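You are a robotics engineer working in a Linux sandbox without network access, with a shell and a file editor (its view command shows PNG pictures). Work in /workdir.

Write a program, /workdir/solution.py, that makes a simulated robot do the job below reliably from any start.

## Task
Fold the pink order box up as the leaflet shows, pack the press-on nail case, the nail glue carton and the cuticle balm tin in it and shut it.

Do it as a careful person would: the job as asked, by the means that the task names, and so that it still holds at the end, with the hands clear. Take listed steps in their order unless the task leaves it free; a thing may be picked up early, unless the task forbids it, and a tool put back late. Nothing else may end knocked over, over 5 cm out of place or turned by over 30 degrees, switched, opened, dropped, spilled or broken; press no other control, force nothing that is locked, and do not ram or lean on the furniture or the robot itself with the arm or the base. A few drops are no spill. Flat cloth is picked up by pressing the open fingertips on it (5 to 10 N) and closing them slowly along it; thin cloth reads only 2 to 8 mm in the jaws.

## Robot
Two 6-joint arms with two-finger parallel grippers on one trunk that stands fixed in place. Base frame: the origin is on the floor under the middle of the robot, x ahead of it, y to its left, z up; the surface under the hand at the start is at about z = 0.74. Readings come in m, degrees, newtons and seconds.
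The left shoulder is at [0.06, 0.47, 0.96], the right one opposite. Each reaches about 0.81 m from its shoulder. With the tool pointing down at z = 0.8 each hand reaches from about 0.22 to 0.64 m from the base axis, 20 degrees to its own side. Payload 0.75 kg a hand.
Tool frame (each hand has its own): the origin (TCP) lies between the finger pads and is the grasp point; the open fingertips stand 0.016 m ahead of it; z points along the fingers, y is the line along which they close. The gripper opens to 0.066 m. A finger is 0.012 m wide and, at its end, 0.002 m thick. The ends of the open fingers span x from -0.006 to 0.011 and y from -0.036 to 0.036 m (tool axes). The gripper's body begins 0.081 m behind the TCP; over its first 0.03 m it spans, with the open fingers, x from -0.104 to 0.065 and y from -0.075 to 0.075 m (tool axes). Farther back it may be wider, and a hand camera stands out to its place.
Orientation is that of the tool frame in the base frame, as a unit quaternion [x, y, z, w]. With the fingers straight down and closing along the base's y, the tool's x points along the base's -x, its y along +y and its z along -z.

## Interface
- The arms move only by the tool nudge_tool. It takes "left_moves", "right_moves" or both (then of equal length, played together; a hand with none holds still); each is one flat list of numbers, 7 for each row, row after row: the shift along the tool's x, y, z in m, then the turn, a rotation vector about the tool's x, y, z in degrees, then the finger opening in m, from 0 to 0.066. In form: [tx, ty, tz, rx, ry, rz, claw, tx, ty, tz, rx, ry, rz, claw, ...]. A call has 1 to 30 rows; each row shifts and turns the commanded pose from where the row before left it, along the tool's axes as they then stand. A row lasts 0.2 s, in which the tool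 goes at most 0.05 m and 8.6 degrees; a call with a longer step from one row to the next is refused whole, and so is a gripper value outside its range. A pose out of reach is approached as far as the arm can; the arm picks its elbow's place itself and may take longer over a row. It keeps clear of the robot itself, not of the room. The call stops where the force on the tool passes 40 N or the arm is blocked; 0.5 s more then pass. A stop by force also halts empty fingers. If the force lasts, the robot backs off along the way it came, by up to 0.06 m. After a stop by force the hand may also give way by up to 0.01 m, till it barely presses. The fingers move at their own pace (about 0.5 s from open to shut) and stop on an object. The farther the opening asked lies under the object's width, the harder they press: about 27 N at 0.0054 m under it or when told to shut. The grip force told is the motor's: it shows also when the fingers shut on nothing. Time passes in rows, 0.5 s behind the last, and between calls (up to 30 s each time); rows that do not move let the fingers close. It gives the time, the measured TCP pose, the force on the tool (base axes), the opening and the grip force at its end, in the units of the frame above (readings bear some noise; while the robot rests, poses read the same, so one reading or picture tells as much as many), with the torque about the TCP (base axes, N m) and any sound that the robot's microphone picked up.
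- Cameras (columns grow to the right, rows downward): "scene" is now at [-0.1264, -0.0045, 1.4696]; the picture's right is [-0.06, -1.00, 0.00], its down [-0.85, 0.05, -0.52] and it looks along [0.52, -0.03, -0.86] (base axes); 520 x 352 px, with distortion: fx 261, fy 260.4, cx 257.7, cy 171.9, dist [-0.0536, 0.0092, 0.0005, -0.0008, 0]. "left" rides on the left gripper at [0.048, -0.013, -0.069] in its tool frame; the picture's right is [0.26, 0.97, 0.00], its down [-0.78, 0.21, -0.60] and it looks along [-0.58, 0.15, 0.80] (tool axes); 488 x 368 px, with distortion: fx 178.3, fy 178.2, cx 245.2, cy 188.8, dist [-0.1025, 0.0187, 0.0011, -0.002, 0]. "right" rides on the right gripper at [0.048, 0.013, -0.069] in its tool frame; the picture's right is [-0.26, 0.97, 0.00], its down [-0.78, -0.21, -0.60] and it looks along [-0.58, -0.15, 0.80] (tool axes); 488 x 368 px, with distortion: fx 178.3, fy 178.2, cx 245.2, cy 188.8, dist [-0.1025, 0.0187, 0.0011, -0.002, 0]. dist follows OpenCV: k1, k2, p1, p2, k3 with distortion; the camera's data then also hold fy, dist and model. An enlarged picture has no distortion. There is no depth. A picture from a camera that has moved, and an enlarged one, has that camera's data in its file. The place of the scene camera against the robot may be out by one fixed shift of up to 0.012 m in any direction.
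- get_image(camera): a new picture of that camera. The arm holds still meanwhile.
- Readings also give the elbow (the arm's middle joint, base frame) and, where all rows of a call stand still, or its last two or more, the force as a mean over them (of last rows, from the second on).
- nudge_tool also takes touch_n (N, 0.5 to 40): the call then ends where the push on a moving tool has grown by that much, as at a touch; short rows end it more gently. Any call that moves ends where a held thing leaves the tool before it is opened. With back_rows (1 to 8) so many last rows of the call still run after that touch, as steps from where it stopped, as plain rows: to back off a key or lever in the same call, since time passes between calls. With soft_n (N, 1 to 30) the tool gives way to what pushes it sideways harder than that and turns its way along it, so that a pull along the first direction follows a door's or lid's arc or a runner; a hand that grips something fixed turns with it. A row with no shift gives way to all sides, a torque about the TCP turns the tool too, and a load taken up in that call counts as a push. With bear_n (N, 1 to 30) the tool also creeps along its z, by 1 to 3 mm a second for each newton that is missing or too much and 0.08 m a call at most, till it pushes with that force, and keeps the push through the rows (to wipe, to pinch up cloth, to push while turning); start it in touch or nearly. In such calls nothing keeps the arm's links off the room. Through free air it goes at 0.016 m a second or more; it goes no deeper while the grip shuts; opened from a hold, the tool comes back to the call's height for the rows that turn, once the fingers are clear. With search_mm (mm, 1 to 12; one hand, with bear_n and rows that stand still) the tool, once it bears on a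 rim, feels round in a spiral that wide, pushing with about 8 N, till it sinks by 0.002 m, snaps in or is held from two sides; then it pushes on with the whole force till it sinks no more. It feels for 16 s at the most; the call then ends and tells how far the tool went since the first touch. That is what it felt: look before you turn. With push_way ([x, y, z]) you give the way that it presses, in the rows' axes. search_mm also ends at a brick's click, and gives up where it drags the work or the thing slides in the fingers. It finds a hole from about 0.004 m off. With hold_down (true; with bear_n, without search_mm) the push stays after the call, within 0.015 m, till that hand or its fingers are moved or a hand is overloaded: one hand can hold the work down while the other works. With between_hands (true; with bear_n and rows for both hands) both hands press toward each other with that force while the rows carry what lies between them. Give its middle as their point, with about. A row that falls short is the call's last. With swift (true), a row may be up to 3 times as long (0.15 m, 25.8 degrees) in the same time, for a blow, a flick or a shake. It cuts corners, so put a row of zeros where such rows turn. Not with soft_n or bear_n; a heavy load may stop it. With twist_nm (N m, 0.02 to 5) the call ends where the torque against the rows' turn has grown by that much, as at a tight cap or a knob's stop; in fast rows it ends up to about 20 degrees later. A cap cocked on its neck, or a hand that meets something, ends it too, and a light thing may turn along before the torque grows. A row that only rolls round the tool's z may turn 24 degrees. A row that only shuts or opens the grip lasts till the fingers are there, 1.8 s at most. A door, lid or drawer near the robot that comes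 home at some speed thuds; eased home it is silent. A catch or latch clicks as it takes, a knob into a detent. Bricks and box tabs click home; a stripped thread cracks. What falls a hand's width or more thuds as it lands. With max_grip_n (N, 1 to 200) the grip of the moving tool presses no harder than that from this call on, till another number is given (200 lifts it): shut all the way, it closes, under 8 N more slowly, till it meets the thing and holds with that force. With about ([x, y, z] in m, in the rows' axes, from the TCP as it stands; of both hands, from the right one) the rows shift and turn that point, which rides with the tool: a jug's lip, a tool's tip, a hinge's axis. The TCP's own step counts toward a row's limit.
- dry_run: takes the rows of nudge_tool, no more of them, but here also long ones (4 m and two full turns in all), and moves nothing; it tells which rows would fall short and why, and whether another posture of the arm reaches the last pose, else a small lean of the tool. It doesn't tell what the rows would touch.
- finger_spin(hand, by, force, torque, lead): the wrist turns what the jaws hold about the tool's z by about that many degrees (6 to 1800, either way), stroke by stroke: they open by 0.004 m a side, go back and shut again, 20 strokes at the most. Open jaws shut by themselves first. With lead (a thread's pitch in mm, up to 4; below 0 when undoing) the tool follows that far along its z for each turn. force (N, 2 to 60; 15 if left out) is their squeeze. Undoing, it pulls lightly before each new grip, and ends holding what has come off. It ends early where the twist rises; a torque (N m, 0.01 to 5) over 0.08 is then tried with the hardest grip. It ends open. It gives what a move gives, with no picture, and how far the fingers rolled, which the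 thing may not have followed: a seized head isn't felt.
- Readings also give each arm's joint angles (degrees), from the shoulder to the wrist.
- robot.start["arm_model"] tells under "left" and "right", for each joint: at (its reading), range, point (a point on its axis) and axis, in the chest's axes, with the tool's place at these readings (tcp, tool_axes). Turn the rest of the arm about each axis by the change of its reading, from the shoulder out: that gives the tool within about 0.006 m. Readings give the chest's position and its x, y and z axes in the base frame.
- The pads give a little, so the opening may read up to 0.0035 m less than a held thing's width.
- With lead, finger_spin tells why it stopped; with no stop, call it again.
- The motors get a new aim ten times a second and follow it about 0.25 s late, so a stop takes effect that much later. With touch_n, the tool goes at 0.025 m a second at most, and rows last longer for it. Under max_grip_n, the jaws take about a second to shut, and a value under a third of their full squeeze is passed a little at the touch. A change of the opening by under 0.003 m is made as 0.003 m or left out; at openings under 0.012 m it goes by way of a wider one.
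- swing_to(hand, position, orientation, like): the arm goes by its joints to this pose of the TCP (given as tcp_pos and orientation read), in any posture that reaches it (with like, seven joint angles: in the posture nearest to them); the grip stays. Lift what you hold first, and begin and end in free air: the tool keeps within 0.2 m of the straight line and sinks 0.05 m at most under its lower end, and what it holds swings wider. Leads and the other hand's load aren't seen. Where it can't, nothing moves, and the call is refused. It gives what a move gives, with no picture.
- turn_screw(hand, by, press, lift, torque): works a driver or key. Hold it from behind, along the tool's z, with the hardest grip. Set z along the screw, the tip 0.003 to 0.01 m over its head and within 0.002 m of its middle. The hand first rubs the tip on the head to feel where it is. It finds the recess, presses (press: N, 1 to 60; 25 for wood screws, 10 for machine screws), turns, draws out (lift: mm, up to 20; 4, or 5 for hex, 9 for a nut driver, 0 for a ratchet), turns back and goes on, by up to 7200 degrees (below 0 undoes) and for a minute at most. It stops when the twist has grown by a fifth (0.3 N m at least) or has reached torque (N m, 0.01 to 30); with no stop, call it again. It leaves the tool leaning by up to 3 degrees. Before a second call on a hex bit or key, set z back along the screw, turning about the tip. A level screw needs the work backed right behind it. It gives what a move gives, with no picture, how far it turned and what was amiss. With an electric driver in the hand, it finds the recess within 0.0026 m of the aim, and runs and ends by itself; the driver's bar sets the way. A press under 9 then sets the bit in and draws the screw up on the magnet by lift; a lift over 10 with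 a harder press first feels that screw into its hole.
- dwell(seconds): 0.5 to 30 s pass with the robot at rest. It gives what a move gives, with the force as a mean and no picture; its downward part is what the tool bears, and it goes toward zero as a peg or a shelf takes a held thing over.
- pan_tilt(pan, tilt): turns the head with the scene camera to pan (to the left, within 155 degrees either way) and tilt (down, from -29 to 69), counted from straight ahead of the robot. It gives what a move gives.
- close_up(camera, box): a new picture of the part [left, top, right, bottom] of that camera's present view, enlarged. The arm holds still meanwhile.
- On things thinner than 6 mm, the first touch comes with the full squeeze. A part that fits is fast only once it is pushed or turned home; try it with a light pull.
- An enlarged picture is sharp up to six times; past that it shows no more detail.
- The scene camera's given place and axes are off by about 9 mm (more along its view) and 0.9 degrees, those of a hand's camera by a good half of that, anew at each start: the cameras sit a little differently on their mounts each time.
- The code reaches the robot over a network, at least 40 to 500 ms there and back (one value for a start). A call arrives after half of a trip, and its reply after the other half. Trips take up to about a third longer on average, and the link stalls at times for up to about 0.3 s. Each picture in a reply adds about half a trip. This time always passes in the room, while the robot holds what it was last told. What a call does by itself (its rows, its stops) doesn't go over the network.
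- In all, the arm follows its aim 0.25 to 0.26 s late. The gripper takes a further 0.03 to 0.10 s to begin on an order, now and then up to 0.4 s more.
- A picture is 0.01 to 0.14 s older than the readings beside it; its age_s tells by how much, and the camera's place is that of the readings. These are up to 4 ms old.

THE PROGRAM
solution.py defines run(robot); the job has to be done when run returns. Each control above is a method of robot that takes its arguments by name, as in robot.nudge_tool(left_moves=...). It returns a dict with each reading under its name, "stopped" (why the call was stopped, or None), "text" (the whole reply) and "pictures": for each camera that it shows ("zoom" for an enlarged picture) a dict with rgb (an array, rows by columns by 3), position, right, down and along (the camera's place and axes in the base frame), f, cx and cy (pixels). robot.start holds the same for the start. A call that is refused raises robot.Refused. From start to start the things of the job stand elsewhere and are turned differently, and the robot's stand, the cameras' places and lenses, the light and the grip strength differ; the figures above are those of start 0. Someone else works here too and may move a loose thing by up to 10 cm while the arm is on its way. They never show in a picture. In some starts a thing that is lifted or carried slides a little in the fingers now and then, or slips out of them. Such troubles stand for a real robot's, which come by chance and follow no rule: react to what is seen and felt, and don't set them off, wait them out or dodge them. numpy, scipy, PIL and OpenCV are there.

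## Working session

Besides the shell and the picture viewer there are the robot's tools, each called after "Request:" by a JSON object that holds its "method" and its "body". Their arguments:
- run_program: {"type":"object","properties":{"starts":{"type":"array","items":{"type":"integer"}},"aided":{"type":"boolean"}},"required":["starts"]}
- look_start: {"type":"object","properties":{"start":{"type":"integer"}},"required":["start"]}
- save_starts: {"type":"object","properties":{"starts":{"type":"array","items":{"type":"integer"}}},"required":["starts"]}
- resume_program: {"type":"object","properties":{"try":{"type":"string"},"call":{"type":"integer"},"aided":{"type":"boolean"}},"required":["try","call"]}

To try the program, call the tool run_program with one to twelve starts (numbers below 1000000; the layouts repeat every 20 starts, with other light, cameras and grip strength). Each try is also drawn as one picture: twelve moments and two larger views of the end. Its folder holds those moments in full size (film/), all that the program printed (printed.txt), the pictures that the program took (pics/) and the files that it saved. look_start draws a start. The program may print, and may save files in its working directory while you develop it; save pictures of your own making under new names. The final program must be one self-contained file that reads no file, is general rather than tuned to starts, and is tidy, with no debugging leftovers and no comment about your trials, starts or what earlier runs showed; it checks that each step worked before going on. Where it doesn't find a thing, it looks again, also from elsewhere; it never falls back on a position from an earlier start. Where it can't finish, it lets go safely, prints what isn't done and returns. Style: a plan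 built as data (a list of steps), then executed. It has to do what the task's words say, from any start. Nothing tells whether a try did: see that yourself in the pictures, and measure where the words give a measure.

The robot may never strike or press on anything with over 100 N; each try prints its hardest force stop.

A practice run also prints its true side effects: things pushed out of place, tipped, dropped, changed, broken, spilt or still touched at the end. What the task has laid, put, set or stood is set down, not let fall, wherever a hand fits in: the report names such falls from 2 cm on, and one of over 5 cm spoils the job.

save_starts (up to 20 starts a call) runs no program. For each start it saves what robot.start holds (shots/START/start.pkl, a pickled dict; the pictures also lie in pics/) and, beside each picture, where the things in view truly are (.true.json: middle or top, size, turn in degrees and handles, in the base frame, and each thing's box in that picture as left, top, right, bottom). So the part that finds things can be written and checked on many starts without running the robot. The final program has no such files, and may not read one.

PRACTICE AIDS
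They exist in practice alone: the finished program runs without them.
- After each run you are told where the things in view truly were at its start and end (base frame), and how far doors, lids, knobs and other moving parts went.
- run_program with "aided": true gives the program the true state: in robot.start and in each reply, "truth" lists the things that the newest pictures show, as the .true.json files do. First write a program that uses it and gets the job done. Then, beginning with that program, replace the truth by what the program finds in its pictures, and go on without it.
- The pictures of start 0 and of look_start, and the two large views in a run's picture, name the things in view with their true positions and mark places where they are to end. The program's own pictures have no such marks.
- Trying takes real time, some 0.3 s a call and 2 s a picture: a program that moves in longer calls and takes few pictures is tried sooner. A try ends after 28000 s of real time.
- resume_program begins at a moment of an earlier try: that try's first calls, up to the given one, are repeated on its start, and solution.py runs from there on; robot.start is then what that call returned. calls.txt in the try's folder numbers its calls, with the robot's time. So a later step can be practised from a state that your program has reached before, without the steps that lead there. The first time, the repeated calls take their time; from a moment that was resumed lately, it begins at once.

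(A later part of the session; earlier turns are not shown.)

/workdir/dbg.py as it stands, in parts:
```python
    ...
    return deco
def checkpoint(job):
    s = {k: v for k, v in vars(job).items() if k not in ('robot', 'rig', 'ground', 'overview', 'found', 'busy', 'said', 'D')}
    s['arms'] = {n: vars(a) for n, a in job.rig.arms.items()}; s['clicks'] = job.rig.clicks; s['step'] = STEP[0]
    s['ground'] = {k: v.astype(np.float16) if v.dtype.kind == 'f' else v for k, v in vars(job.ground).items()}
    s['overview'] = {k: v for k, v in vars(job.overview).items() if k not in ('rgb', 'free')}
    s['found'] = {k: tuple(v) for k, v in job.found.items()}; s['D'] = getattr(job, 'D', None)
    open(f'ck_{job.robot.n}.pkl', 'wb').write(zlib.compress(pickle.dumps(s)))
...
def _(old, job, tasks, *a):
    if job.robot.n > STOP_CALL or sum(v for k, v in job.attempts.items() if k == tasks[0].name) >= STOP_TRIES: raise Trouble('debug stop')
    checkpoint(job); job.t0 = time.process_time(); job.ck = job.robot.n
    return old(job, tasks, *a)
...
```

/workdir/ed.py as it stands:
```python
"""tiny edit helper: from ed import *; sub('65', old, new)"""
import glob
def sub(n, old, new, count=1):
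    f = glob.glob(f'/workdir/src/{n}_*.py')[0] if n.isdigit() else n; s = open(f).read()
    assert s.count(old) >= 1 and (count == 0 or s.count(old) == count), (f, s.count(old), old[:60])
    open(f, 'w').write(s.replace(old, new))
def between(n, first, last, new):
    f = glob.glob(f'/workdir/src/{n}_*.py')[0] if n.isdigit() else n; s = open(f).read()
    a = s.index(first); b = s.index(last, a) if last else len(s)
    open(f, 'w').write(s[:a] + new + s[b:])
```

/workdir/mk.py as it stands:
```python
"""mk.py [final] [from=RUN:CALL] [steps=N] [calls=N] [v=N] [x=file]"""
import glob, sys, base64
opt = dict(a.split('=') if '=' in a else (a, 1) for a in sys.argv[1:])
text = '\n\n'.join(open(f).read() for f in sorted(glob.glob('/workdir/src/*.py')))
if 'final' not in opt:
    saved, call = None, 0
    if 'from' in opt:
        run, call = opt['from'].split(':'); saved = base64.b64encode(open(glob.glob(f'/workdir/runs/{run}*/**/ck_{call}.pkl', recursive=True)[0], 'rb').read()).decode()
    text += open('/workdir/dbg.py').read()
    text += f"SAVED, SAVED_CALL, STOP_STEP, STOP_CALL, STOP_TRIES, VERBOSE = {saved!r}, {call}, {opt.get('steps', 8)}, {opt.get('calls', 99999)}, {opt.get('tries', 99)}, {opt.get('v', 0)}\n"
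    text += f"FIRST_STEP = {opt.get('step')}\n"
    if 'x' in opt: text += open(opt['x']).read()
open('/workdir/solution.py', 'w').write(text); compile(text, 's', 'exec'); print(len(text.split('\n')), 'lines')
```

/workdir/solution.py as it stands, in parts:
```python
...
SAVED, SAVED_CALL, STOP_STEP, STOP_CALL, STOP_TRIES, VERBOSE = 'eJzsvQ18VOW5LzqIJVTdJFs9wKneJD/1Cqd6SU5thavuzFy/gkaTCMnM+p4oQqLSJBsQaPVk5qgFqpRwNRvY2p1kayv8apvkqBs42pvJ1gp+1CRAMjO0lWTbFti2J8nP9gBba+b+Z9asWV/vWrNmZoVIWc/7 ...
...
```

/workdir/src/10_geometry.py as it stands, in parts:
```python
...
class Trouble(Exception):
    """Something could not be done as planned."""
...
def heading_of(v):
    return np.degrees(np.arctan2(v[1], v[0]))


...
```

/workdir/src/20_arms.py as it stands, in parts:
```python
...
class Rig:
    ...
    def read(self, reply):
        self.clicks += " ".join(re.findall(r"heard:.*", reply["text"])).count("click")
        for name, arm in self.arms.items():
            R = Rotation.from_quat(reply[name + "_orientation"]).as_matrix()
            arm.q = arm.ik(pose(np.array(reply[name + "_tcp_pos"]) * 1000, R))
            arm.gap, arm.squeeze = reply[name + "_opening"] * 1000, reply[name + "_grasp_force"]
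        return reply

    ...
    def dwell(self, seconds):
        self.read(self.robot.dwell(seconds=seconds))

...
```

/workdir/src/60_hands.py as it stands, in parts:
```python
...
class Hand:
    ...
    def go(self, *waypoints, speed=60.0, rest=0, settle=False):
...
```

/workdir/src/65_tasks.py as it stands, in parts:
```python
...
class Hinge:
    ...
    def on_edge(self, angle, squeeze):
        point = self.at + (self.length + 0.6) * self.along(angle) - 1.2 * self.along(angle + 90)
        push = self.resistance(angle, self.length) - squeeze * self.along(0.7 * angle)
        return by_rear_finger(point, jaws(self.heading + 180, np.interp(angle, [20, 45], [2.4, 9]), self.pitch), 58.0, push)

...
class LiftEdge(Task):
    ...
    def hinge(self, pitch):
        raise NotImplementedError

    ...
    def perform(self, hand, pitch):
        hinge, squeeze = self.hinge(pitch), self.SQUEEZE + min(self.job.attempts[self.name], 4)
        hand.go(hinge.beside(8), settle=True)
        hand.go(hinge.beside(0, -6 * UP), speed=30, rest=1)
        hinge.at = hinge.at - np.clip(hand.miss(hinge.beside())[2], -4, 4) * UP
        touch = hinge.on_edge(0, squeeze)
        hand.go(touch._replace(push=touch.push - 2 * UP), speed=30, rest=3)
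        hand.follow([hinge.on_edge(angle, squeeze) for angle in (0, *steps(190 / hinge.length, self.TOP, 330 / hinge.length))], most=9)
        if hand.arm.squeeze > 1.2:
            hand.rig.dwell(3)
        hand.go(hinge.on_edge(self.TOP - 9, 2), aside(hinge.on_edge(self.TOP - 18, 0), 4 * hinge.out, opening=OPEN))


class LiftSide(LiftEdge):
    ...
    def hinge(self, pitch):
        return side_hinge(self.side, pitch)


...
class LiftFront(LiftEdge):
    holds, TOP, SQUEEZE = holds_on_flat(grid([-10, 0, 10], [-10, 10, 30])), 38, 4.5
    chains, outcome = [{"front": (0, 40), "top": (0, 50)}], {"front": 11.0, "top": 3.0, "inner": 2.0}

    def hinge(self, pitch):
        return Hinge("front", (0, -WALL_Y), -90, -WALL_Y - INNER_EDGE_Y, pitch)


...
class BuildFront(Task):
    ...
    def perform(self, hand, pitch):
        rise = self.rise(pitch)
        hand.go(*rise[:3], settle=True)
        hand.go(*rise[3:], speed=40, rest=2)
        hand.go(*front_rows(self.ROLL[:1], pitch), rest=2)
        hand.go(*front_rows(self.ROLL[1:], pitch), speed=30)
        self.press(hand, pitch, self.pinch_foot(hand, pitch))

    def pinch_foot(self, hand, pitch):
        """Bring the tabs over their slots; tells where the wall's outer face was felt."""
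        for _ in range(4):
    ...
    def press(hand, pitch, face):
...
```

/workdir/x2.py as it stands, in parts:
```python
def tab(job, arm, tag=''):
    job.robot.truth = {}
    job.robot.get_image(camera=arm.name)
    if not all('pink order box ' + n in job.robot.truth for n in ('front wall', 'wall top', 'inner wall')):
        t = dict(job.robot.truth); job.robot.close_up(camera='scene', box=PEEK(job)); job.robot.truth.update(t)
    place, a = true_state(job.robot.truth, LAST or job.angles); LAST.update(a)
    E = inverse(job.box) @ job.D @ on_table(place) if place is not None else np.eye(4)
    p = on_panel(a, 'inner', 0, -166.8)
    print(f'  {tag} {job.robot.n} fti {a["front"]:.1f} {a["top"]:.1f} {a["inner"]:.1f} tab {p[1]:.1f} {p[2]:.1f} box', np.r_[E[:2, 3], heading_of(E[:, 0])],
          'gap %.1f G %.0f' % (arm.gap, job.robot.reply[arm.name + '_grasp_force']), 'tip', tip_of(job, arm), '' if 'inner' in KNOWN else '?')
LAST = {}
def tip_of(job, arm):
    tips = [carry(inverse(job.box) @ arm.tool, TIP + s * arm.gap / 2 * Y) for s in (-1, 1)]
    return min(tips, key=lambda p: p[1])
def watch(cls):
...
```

```bash
cd /workdir && python3 - <<'E'
from ed import *
sub('dbg.py','''    if job.robot.n > STOP_CALL or sum(v for k, v in job.attempts.items() if k == tasks[0].name) >= STOP_TRIES: raise Trouble('debug stop')
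    checkpoint(job); job.t0''','''    checkpoint(job)
    if job.robot.n > STOP_CALL or sum(v for k, v in job.attempts.items() if k == tasks[0].name) >= STOP_TRIES: raise Trouble('debug stop')
    job.t0''')
s=open('xw.py').read()
s=s.replace("np.r_[E[:2, 3], heading_of(E[:, 0])],","np.r_[E[1, 3]],").replace("'tip', tip_of(job, arm),","'tip', tip_of(job, arm)[1:],")
open('xw.py','w').write(s)
E
cp xw.py x2.py; cat >> x2.py <<'E'
watch(BuildFront)
E
python3 mk.py from=090_start3:452 calls=560 x=x2.py
```

```text
2317 lines
```

Request:
{"method": "resume_program", "body": {"try": "090_start3", "call": 452, "aided": true}}

```text
start 3: the program ran to its end; ended at 1340 s after 179 calls; force stops 0; side effects: none; picture: runs/091_start3/film.png
truly, at the start (base frame, m): pink order box middle [0.327, -0.123, 0.741], turned -140.0 degrees; press-on nail case middle [0.534, -0.033, 0.756], turned -142.0 degrees; pink order box inside top [0.328, -0.124, 0.743], turned -140.0 degrees; nail glue carton middle [0.486, 0.031, 0.756], turned -142.0 degrees; cuticle balm tin middle [0.44, 0.09, 0.756], turned -142.0 degrees; pink order box back wall middle [0.385, -0.191, 0.741], turned to -0.0 degrees (shut 90.0, open 0.0); pink order box right side middle [0.247, -0.191, 0.741], turned to -0.0 degrees (shut 90.0, open 0.0); pink order box front wall middle [0.268, -0.054, 0.741], turned to -0.0 degrees (shut 90.0, open 0.0); pink order box right back ear middle [0.305, -0.259, 0.741], turned to 0.0 degrees (shut 90.0, open 0.0); pink order box left side middle [0.407, -0.054, 0.741], turned to -0.0 degrees (shut 90.0, open 0.0); pink order box wall top middle [0.251, -0.033, 0.741], turned to -0.0 degrees (shut 90.0, open 0.0); pink order box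 right front ear middle [0.187, -0.12, 0.741], turned to -0.0 degrees (shut 90.0, open 0.0); pink order box left back ear middle [0.465, -0.123, 0.741], turned to 0.0 degrees (shut 90.0, open 0.0); pink order box inner wall middle [0.234, -0.013, 0.741], turned to 0.0 degrees (shut 90.0, open 0.0); pink order box left front ear middle [0.347, 0.016, 0.741], turned to -0.0 degrees (shut 90.0, open 0.0); pink order box lid middle [0.44, -0.256, 0.741], turned to -0.0 degrees (shut 90.0, open 0.0)
truly, at the end (base frame, m): pink order box middle [0.35, -0.077, 0.742], turned -145.0 degrees; press-on nail case middle [0.534, -0.033, 0.756], turned -142.0 degrees; pink order box inside top [0.351, -0.079, 0.743], turned -145.0 degrees; nail glue carton middle [0.486, 0.031, 0.756], turned -142.0 degrees; cuticle balm tin middle [0.44, 0.09, 0.756], turned -142.0 degrees; pink order box right lid wing middle [0.373, -0.278, 0.742], turned to 0.2 degrees (shut 90.0, open 0.0); pink order box right back ear middle [0.341, -0.161, 0.764], turned to 89.6 degrees (shut 90.0, open 0.0); pink order box lid flap middle [0.495, -0.288, 0.742], turned to 0.0 degrees (shut 90.0, open 0.0); pink order box lid middle [0.449, -0.222, 0.741], turned to -0.0 degrees (shut 90.0, open 0.0); order box leaflet middle [0.61, -0.424, 0.873], turned -137.0 degrees; pink order box right side middle [0.283, -0.123, 0.765], turned to 91.0 degrees (shut 90.0, open 0.0); pink order box back wall middle [0.401, -0.152, 0.742], turned to -0.0 degrees (shut 90.0, open 0.0); pink order box left back ear middle [0.431, -0.098, 0.765], turned to 90.3 degrees (shut 90.0, open 0.0); pink order box left lid wing middle [0.529, -0.171, 0.742], turned to 0.0 degrees (shut 90.0, open 0.0); pink order box wall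 top middle [0.314, -0.025, 0.789], turned to 86.0 degrees (shut 90.0, open 0.0); pink order box inner wall middle [0.316, -0.028, 0.766], turned to 93.1 degrees (shut 90.0, open 0.0)
truly, parts that move: pink order box back wall turns from 90 (shut) to 0 (open) degrees: -0 at the start, -0.7 to 0.2 on the way, -0 at the end; pink order box right side turns from 90 (shut) to 0 (open) degrees: -0 at the start, -0 to 91.6 on the way, 91 at the end; pink order box front wall turns from 90 (shut) to 0 (open) degrees: -0 at the start, -0 to 91.3 on the way, 89.4 at the end; pink order box right back ear turns from 90 (shut) to 0 (open) degrees: 0 at the start, 0 to 89.7 on the way, 89.6 at the end; pink order box left side turns from 90 (shut) to 0 (open) degrees: -0 at the start, -0 to 91.5 on the way, 90.5 at the end; pink order box wall top turns from 90 (shut) to 0 (open) degrees: -0 at the start, -0 to 99.5 on the way, 86 at the end; pink order box right front ear turns from 90 (shut) to 0 (open) degrees: -0 at the start, -0 to 107.3 on the way, 89.6 at the end; pink order box left back ear turns from 90 (shut) to 0 (open) degrees: 0 at the start, 0 to 90.3 on the way, 90.3 at the end
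4.3 37.2 box [3.5] gap 42.9 G 0 tip [-63.7  28.2] 
  to [-67.6  24.8] p [ 5. -5.] 577 fti 90.6 98.4 21.4 tab -19.4 24.0 box [3.5] gap 40.0 G 1 tip [-62.8  25.8] 
  to [-67.5  20.7] p [ 3. -4.] 579 fti 90.6 98.6 37.9 tab -27.8 13.4 box [3.3] gap 32.3 G 1 tip [-62.8  23.1] 
   # 580 ['stopped in row 2 (left hand): the held thing left the tool; the commanded pose is now the measured one']
  to [-67.5  15.2] p [ 2. -4.] 583 fti 90.5 98.3 56.4 tab -40.0 5.3 box [3.2] gap 26.9 G 1 tip [-64.7  15.6] 
  to [-67.5   9.7] p [ 2. -7.] 585 fti 90.3 97.9 58.2 tab -41.0 5.0 box [3.2] gap 27.2 G 2 tip [-63.3   9.3] 
  to [-67.5   4.7] p [ 2. -7.] 587 fti 90.1 97.6 58.0 tab -40.7 5.3 box [3.1] gap 30.7 G 0 tip [-65.6   4. ] 
   # 588 ['stopped in row 2 (left hand): the held thing left the tool; the commanded pose is now the measured one']
  to [-67.5   4.7] p [ 0. -2.] 591 fti 88.7 96.6 62.2 tab -43.1 5.0 box [-0.7] gap 25.6 G 5 tip [-66.9   4.8] 
  to [-67.5   4.7] p [ 0. -2.] 593 fti 88.6 88.3 74.2 tab -45.9 5.0 box [-0.7] gap 22.7 G 9 tip [-67.    4.8] 
  to [-67.5   4.7] p [ 0. -2.] 595 fti 88.7 79.3 88.1 tab -49.9 4.9 box [-0.6] gap 18.6 G 13 tip [-66.7   4.7] 
  to [-67.5   4.7] p [ 0. -2.] 597 fti 89.3 71.2 102.4 tab -55.0 4.7 box [-0.7] gap 13.8 G 7 tip [-66.7   4.6] 
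  to [-66.6   5.7] p [0. 0.] 601 fti 89.5 80.0 99.0 tab -59.1 3.4 box [-0.7] gap 18.2 G 0 tip [-67.7   4.7] 
  to [-70.6  12.7] p [0. 0.] 603 fti 89.5 80.4 98.6 tab -59.1 3.3 box [-0.6] gap 21.1 G 0 tip [-73.3   5. ] 
   # 604 ['heard: click, click']
  to [-70.6  68.7] p [0. 0.] 605 fti 89.5 80.5 98.5 tab -59.1 3.3 box [-0.7] gap 21.1 G 0 tip [-73.8  59.8] 
  to [-60.4  66.7] p [0. 0.] 607 fti 89.5 80.5 98.5 tab -59.1 3.3 box [-0.7] gap 0.0 G 25 tip [-59.7  59.8] 
  to [-60.4  59.7] p [0. 0.] 613 fti 89.5 80.5 98.5 tab -59.1 3.3 box [-0.7] gap 0.0 G 25 tip [-61.7  57.5] 
  to [-60.4  50.7] p [-0. -5.] 615 fti 90.5 80.6 98.4 tab -59.1 3.2 box [-0.8] gap 0.0 G 25 tip [-61.1  52. ] 
  to [-60.4  50.7] p [ -0. -11.] 617 fti 90.2 81.2 97.9 tab -59.1 3.1 box [-0.8] gap 0.0 G 25 tip [-61.3  52. ] 
  to [-60.4  50.7] p [ -0. -16.] 619 fti 90.5 85.8 93.3 tab -59.1 2.5 box [-0.8] gap 0.0 G 24 tip [-60.9  51.7] 
  to [-60.4  50.7] p [0. 0.] 621 fti 90.3 85.9 93.2 tab -59.1 2.6 box [-0.9] gap 0.0 G 25 tip [-61.2  51.8] 
  to [-60.4  70.7] p [0. 0.] 623 fti 89.4 86.0 93.1 tab -59.1 2.7 box [-0.8] gap 0.0 G 25 tip [-62.2  68.9] 
  see 631 [0.89] mv 10 front 95 top 92/86 inner 87
STOPPED debug stop step 3 call 631
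```

```bash
cd /workdir && python3 - <<'E'
from ed import *
sub('65','''            hand.rig.dwell(3)
        hand.go(hinge.on_edge(self.TOP - 9, 2)''','''            hand.rig.dwell(3)
            self.chains = []
        hand.go(hinge.on_edge(self.TOP - 9, 2)''')
sub('65','''        self.press(hand, pitch, self.pinch_foot(hand, pitch))
''','''        self.press(hand, pitch, self.pinch_foot(hand, pitch))
        if hand.rig.clicks:
            self.chains = []
''')
sub('65','{"front": 11.0, "top": 3.0, "inner": 2.0}','{"front": 9.0, "top": 5.0, "inner": 3.0}')
E
python3 mk.py tries=6; sed -n 1,189p src/70_planning.py
```

```text
2292 lines
# ---------------------------------------------------------------- planning

Choice = namedtuple("Choice", "margin worker holder style flip hold")
Transfer = namedtuple("Transfer", "arm flip grip route")
NO_CHOICE = Choice(-99.0, None, None, None, None, None)
ENOUGH = 16.0


def reach_margin(arm, tools, spin=True):
    """How far (a degree counting as 2 mm) the arm stays from its limits along each row of tool poses."""
    q = arm.joints_for(tools)
    jump = np.abs(np.diff(q, axis=-2)).max((-1, -2), initial=0)
    return 2 * arm.slack(q, spin).min(-1) - 99 * (jump > 130)


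class Options:
    """The styles of a task and the holds that go with them, rated for any place of the box.

    A margin is the least room, in millimetres, that is left to anything that must not be met."""

    def __init__(self, task):
        self.task, self.job = task, task.job
        ways = {style: task.way(*style) for style in task.styles}
        self.variants = [(style, flip) for style in task.styles for flip in (0, 1)]
        self.tools = np.array([[w.frame @ FLIPS[flip] for w in ways[style]] for style, flip in self.variants])
        self.openings = [w.opening for w in ways[task.styles[0]]]
        self.pushes = np.array([w.push for w in ways[task.styles[0]]])
        shapes = [raised_points({**task.angles, **w.angles}) for w in ways[task.styles[0]]]
        gaps = [hand_gap(self.tools[:, k], shape) - 3 + task.allowance for k, shape in enumerate(shapes)]
        if task.among_walls:
            gaps += [10 + 2 * hand_gap(self.tools[:, k], shape, self.openings[k]) for k, shape in enumerate(shapes)]
        self.fetches = np.array([[w.frame @ FLIPS[flip] for w in task.fetch(*style)] for style, flip in self.variants])
        self.fit = {arm: np.min(gaps, 0) for arm in self.job.rig.arms.values()}
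        for arm in self.fit if self.fetches.size else ():
            self.fit[arm] = np.min([self.fit[arm], reach_margin(arm, self.fetches), self.job.ground.hand_room(self.fetches).min(1)], 0)
        swept = np.unique(np.round(np.vstack(shapes + [raised_points(task.angles)]) / 8), axis=0) * 8
        self.outline = np.vstack([card_points(task.angles)[:len(EDGE_POINT) // 2:2], swept[::5]])
        self.costs = np.array([0.15 * abs(style[0]) for style, _ in self.variants])
        if task.holds is not None:
            self.rate_holds(np.vstack(shapes), raised_points(task.angles), raised_points({**task.angles, **task.outcome}))

    def fetch_room(self, box):
        if not self.fetches.size:
            return 99.0
        opening = self.task.fetch(*self.task.styles[0])[0].opening
        return 14 + 2 * hand_gap(self.fetches, carry(box, raised_points(self.task.angles)), opening).min(1)

    def rate_holds(self, during, before, after):
        """Keep the holds that stay clear of the card, and find how far each is from the working hand."""
        holds = self.task.holds @ FLIPS[0]
        if holds[0, 0, 2, 3] > WALL:
            during, before, after = (points[points[:, 2] > WALL + 5] for points in (during, before, after))
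        during = during[np.unique(np.round(during / 10), axis=0, return_index=True)[1]]
        clear = np.minimum(hand_gap(holds, during, 0), hand_gap(raised(holds, 35), np.vstack([before, after]), 0))
        clear = np.minimum(4 + 1.5 * clear, carry(holds, BODY_CORNERS)[..., 2].min(-1) - 10)
        keep = clear.max(1) > min(8, clear.max() - 4)
        self.holds, self.pairs = holds[keep], []
        for tools in self.tools:
            points = np.vstack([carry(T, np.vstack([BODY_CORNERS, hand_points(opening)[::7]])) for T, opening in zip(tools, self.openings)])
            self.pairs.append(np.minimum(hand_gap(self.holds, points, 0) - 12, clear[keep]) + self.task.allowance)
        self.pairs = np.array(self.pairs)
        levers = self.tools[:, None, :, :3, 3] - carry(self.holds[:, 0], [TIP])
        twists = np.abs(np.cross(levers, self.pushes)[..., 2]).max(-1)
        self.hold_costs = 0.015 * twists[..., None] + 8 * (1 + self.holds[..., 2, 2])

    def work_margins(self, arm, boxes):
        """For each frame of the box and each variant."""
        tools = boxes[:, None, None] @ self.tools
        margins = np.minimum(reach_margin(arm, tools), self.fit[arm])
        live = margins > -5
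        tips = np.array([[TIP + side * (opening / 2 + 3) * Y for side in (-1, 1)] for opening in self.openings])
        tips = np.einsum("mnij,nkj->mnki", tools[live][..., :3, :3], tips) + tools[live][..., None, :3, 3]
        room = np.minimum(self.job.ground.hand_room(tools[live]), self.job.ground.gap(tips).min(-1) + 8)
        margins[live] = np.minimum(margins[live], room.min(-1))
        return margins

    def rough_margins(self, boxes):
        """For each frame of the box about the best margin, and no less."""
        best = np.full(len(boxes), -99.0)
        for worker, holder in itertools.permutations(self.job.rig.arms.values()):
            margins = self.work_margins(worker, boxes)
            live = margins.max(1) > -5
            if self.task.holds is not None and live.any():
                reach = reach_margin(holder, (boxes[live, None] @ self.holds[:, 0])[:, :, None], spin=False)
                margins[live] = np.minimum(margins[live], np.stack([np.minimum(reach, pair).max(1) for pair in self.pairs.max(2)], 1))
            best = np.maximum(best, margins.max(1))
        return best

    def choose(self, place):
        """The best hand, style and hold while the box is at that place."""
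        box, ground, ranked = on_table(place), self.job.ground, []
        room = np.minimum(8 + ground.box_room(box, self.outline[self.outline[:, 2] > 8]), self.fetch_room(box))
        for worker, holder in itertools.permutations(self.job.rig.arms.values()):
            work = np.minimum(self.work_margins(worker, box[None])[0], room)
            costs = self.costs + [2 * self.job.attempts[self.task.name, worker.name, variant] for variant in self.variants]
            if self.task.holds is None:
                ranked += [(min(margin, ENOUGH) + 0.05 * margin - cost, Choice(margin, worker, None, *variant, None))
                           for margin, cost, variant in zip(work, costs, self.variants)]
                continue
            holds = box @ self.holds
            hold = np.minimum(reach_margin(holder, np.stack([holds, raised(holds, 60)], 2)), ground.hand_room(holds))
            parts = np.broadcast_arrays(work[:, None, None], hold, self.pairs)
            least = np.min(parts, 0)
            merit = np.minimum(least, ENOUGH) + 0.04 * np.minimum(parts, 40).sum(0) - costs[:, None, None] - self.hold_costs
            for k in np.argsort(-merit, axis=None)[:40:2]:
                v, *h = np.unravel_index(k, merit.shape)
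                apart = self.arms_apart(worker, box @ self.tools[v], holder, holds[tuple(h)])
                margin = min(least.flat[k], apart - 8 + self.task.allowance)
                ranked.append((merit.flat[k] - min(least.flat[k], ENOUGH) + min(margin, ENOUGH),
                               Choice(margin, worker, holder, *self.variants[v], self.task_hold(h))))
        return max(ranked, key=lambda entry: entry[0])[1]

    def task_hold(self, index):
        return Waypoint(self.holds[tuple(index)] @ inverse(FLIPS[0]), 0.0)

    def arms_apart(self, worker, tools, holder, hold):
        """The least distance between the two arms, forearms included."""
        work_arm, hold_arm = worker.forearm(tools).reshape(-1, 3), holder.forearm(hold)
        hold_hand = carry(hold, hand_points(0))
        gaps = [hand_gap(T, hold_hand, opening) for T, opening in zip(tools, self.openings)]
        gaps += [hand_gap(hold, carry(T, hand_points(opening)), 0) for T, opening in zip(tools, self.openings)]
        return min(*gaps, hand_gap(tools, hold_arm).min() - 30, hand_gap(hold, work_arm) - 30,
                   np.linalg.norm(work_arm[:, None] - hold_arm, axis=-1).min() - 70)


def box_grips(angles):
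    """Waypoints at which a hand can move the box: pinches on its walls or, while it has none, presses on its floor."""
    walls = [(side + " side", (s * (SIDE_X + 24), y), 90 + 90 * s) for side, s in SIDES.items() for y in (0, -35, 35)]
    walls += [("front", (x, -WALL_Y - 24, CARD / 2 + 3.4), 90) for x in (0, -40, 40) if angles["top"] > 70]
    grips = [pinch(angles, name, point, heading + pitch, 34.0) for pitch in (0, 12, -12, 24, -24)
             for name, point, heading in walls if angles[name] > 65]
    return grips or [Waypoint(pose([0, y, CARD + 5 * abs(sin(pitch))], jaws(heading, 0, pitch)), OPEN, -12 * UP)
                     for pitch in (0, 12, -12) for y in (0, 30, -30) for heading in range(0, 180, 45)]


def plan_transfer(job, goal, stations):
    """A way to slide the box to the goal, straight or by way of one of the stations; None if there is none."""
    def leg(first, last):
        return first[..., None, :] + steps(0, 1, 0.2)[:, None] * (last - first)[..., None, :]

    goal, stations = (np.concatenate([p[..., :2], job.place[2] + wrap(p[..., 2:] - job.place[2])], -1) for p in (goal, stations))
    detour = np.linalg.norm((stations - job.place) * [1, 1, 2], axis=1) + np.linalg.norm((stations - goal) * [1, 1, 2], axis=1)
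    vias = np.vstack([(job.place + goal) / 2, stations[np.argsort(detour)[:150]]])
    routes = np.concatenate([leg(job.place, vias), leg(vias, goal)[:, 1:]], 1)
    room = job.ground.box_room(on_table(routes), card_points(job.angles)[::2])
    grips = box_grips(job.angles)
    tools = np.array([grip.frame for grip in grips])[:, None] @ FLIPS
    costs = 25 * (1 + tools[..., 2, 2]) + 0.02 * np.min(np.abs(tools[..., :2, 3]), -1)
    for route in routes[room.min(1) >= min(3, room[0, 0] - 1)][:40:8]:
        ways = np.concatenate([job.box @ raised(tools, 55)[:, :, None], on_table(route) @ tools[:, :, None]], 2)
        clear = np.minimum(job.ground.hand_room(ways).min(-1), hand_gap(tools, raised_points(job.angles)))
        margins = {arm: np.minimum(reach_margin(arm, ways), clear) for arm in job.rig.arms.values()}
        arm = max(margins, key=lambda arm: np.max(np.minimum(margins[arm], ENOUGH) - costs))
        k, flip = np.unravel_index(np.argmax(np.minimum(margins[arm], ENOUGH) - costs), costs.shape)
        if margins[arm][k, flip] > 3:
            return Transfer(arm, flip, grips[k], route)
    return None


def better_station(job, options, least):
    """The transfer to the place that best suits the tasks, if one of them gets more than the least margin there."""
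    turns = np.arange(-180, 180, 8) if not box_grips(job.angles)[0].push.any() else [0]
    stations = job.place + grid(np.arange(-160, 161, 16), np.arange(-560, 561, 16), turns)
    stations = stations[(stations[:, 0] > 260) & (stations[:, 0] < 520) & (np.abs(stations[:, 1]) < 400)]
    room = np.concatenate([job.ground.box_room(on_table(part), options[0].outline) for part in np.array_split(stations, 20)])
    stations, room = stations[room > 2], room[room > 2]
    if not len(stations):
        return None
    tall = carry(on_table(stations), raised_points(job.angles)[::4])
    waiting = np.reshape([found.place for found in job.found.values() if not job.contains(found.place)], (-1, 3))
    shade = np.minimum(tall[..., None, 2] - TABLE_Z, 100) - np.linalg.norm(tall[..., None, :2] - waiting[:, :2], axis=-1)
    travel = 0.012 * np.linalg.norm((stations - job.place) * [1, 1, 2], axis=1) - 0.4 * np.minimum(room, 14)
    travel += 0.1 * shade.max((1, 2), initial=0)

    def merit(margins):
        margins = np.interp(margins, [-2, 10, 25], [-2, 10, 14])
        return 0.5 * (margins.max(0) + margins.mean(0))

    rough = np.hstack([[option.rough_margins(on_table(part)) for option in options]
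                       for part in np.array_split(stations, 1 + len(stations) // 400)])
    bounds, rated = merit(rough) - travel, []
    for k in np.argsort(-bounds)[:50]:
        if len(rated) >= 8 and bounds[k] < max(rated)[0]:
            break
        margins = np.array([option.choose(stations[k]).margin for option in options])
        if margins.max() > least:
            rated.append((merit(margins) - travel[k], k))
    transfers = (plan_transfer(job, stations[k], stations) for _, k in sorted(rated, reverse=True))
    return next(filter(None, transfers), None)
```

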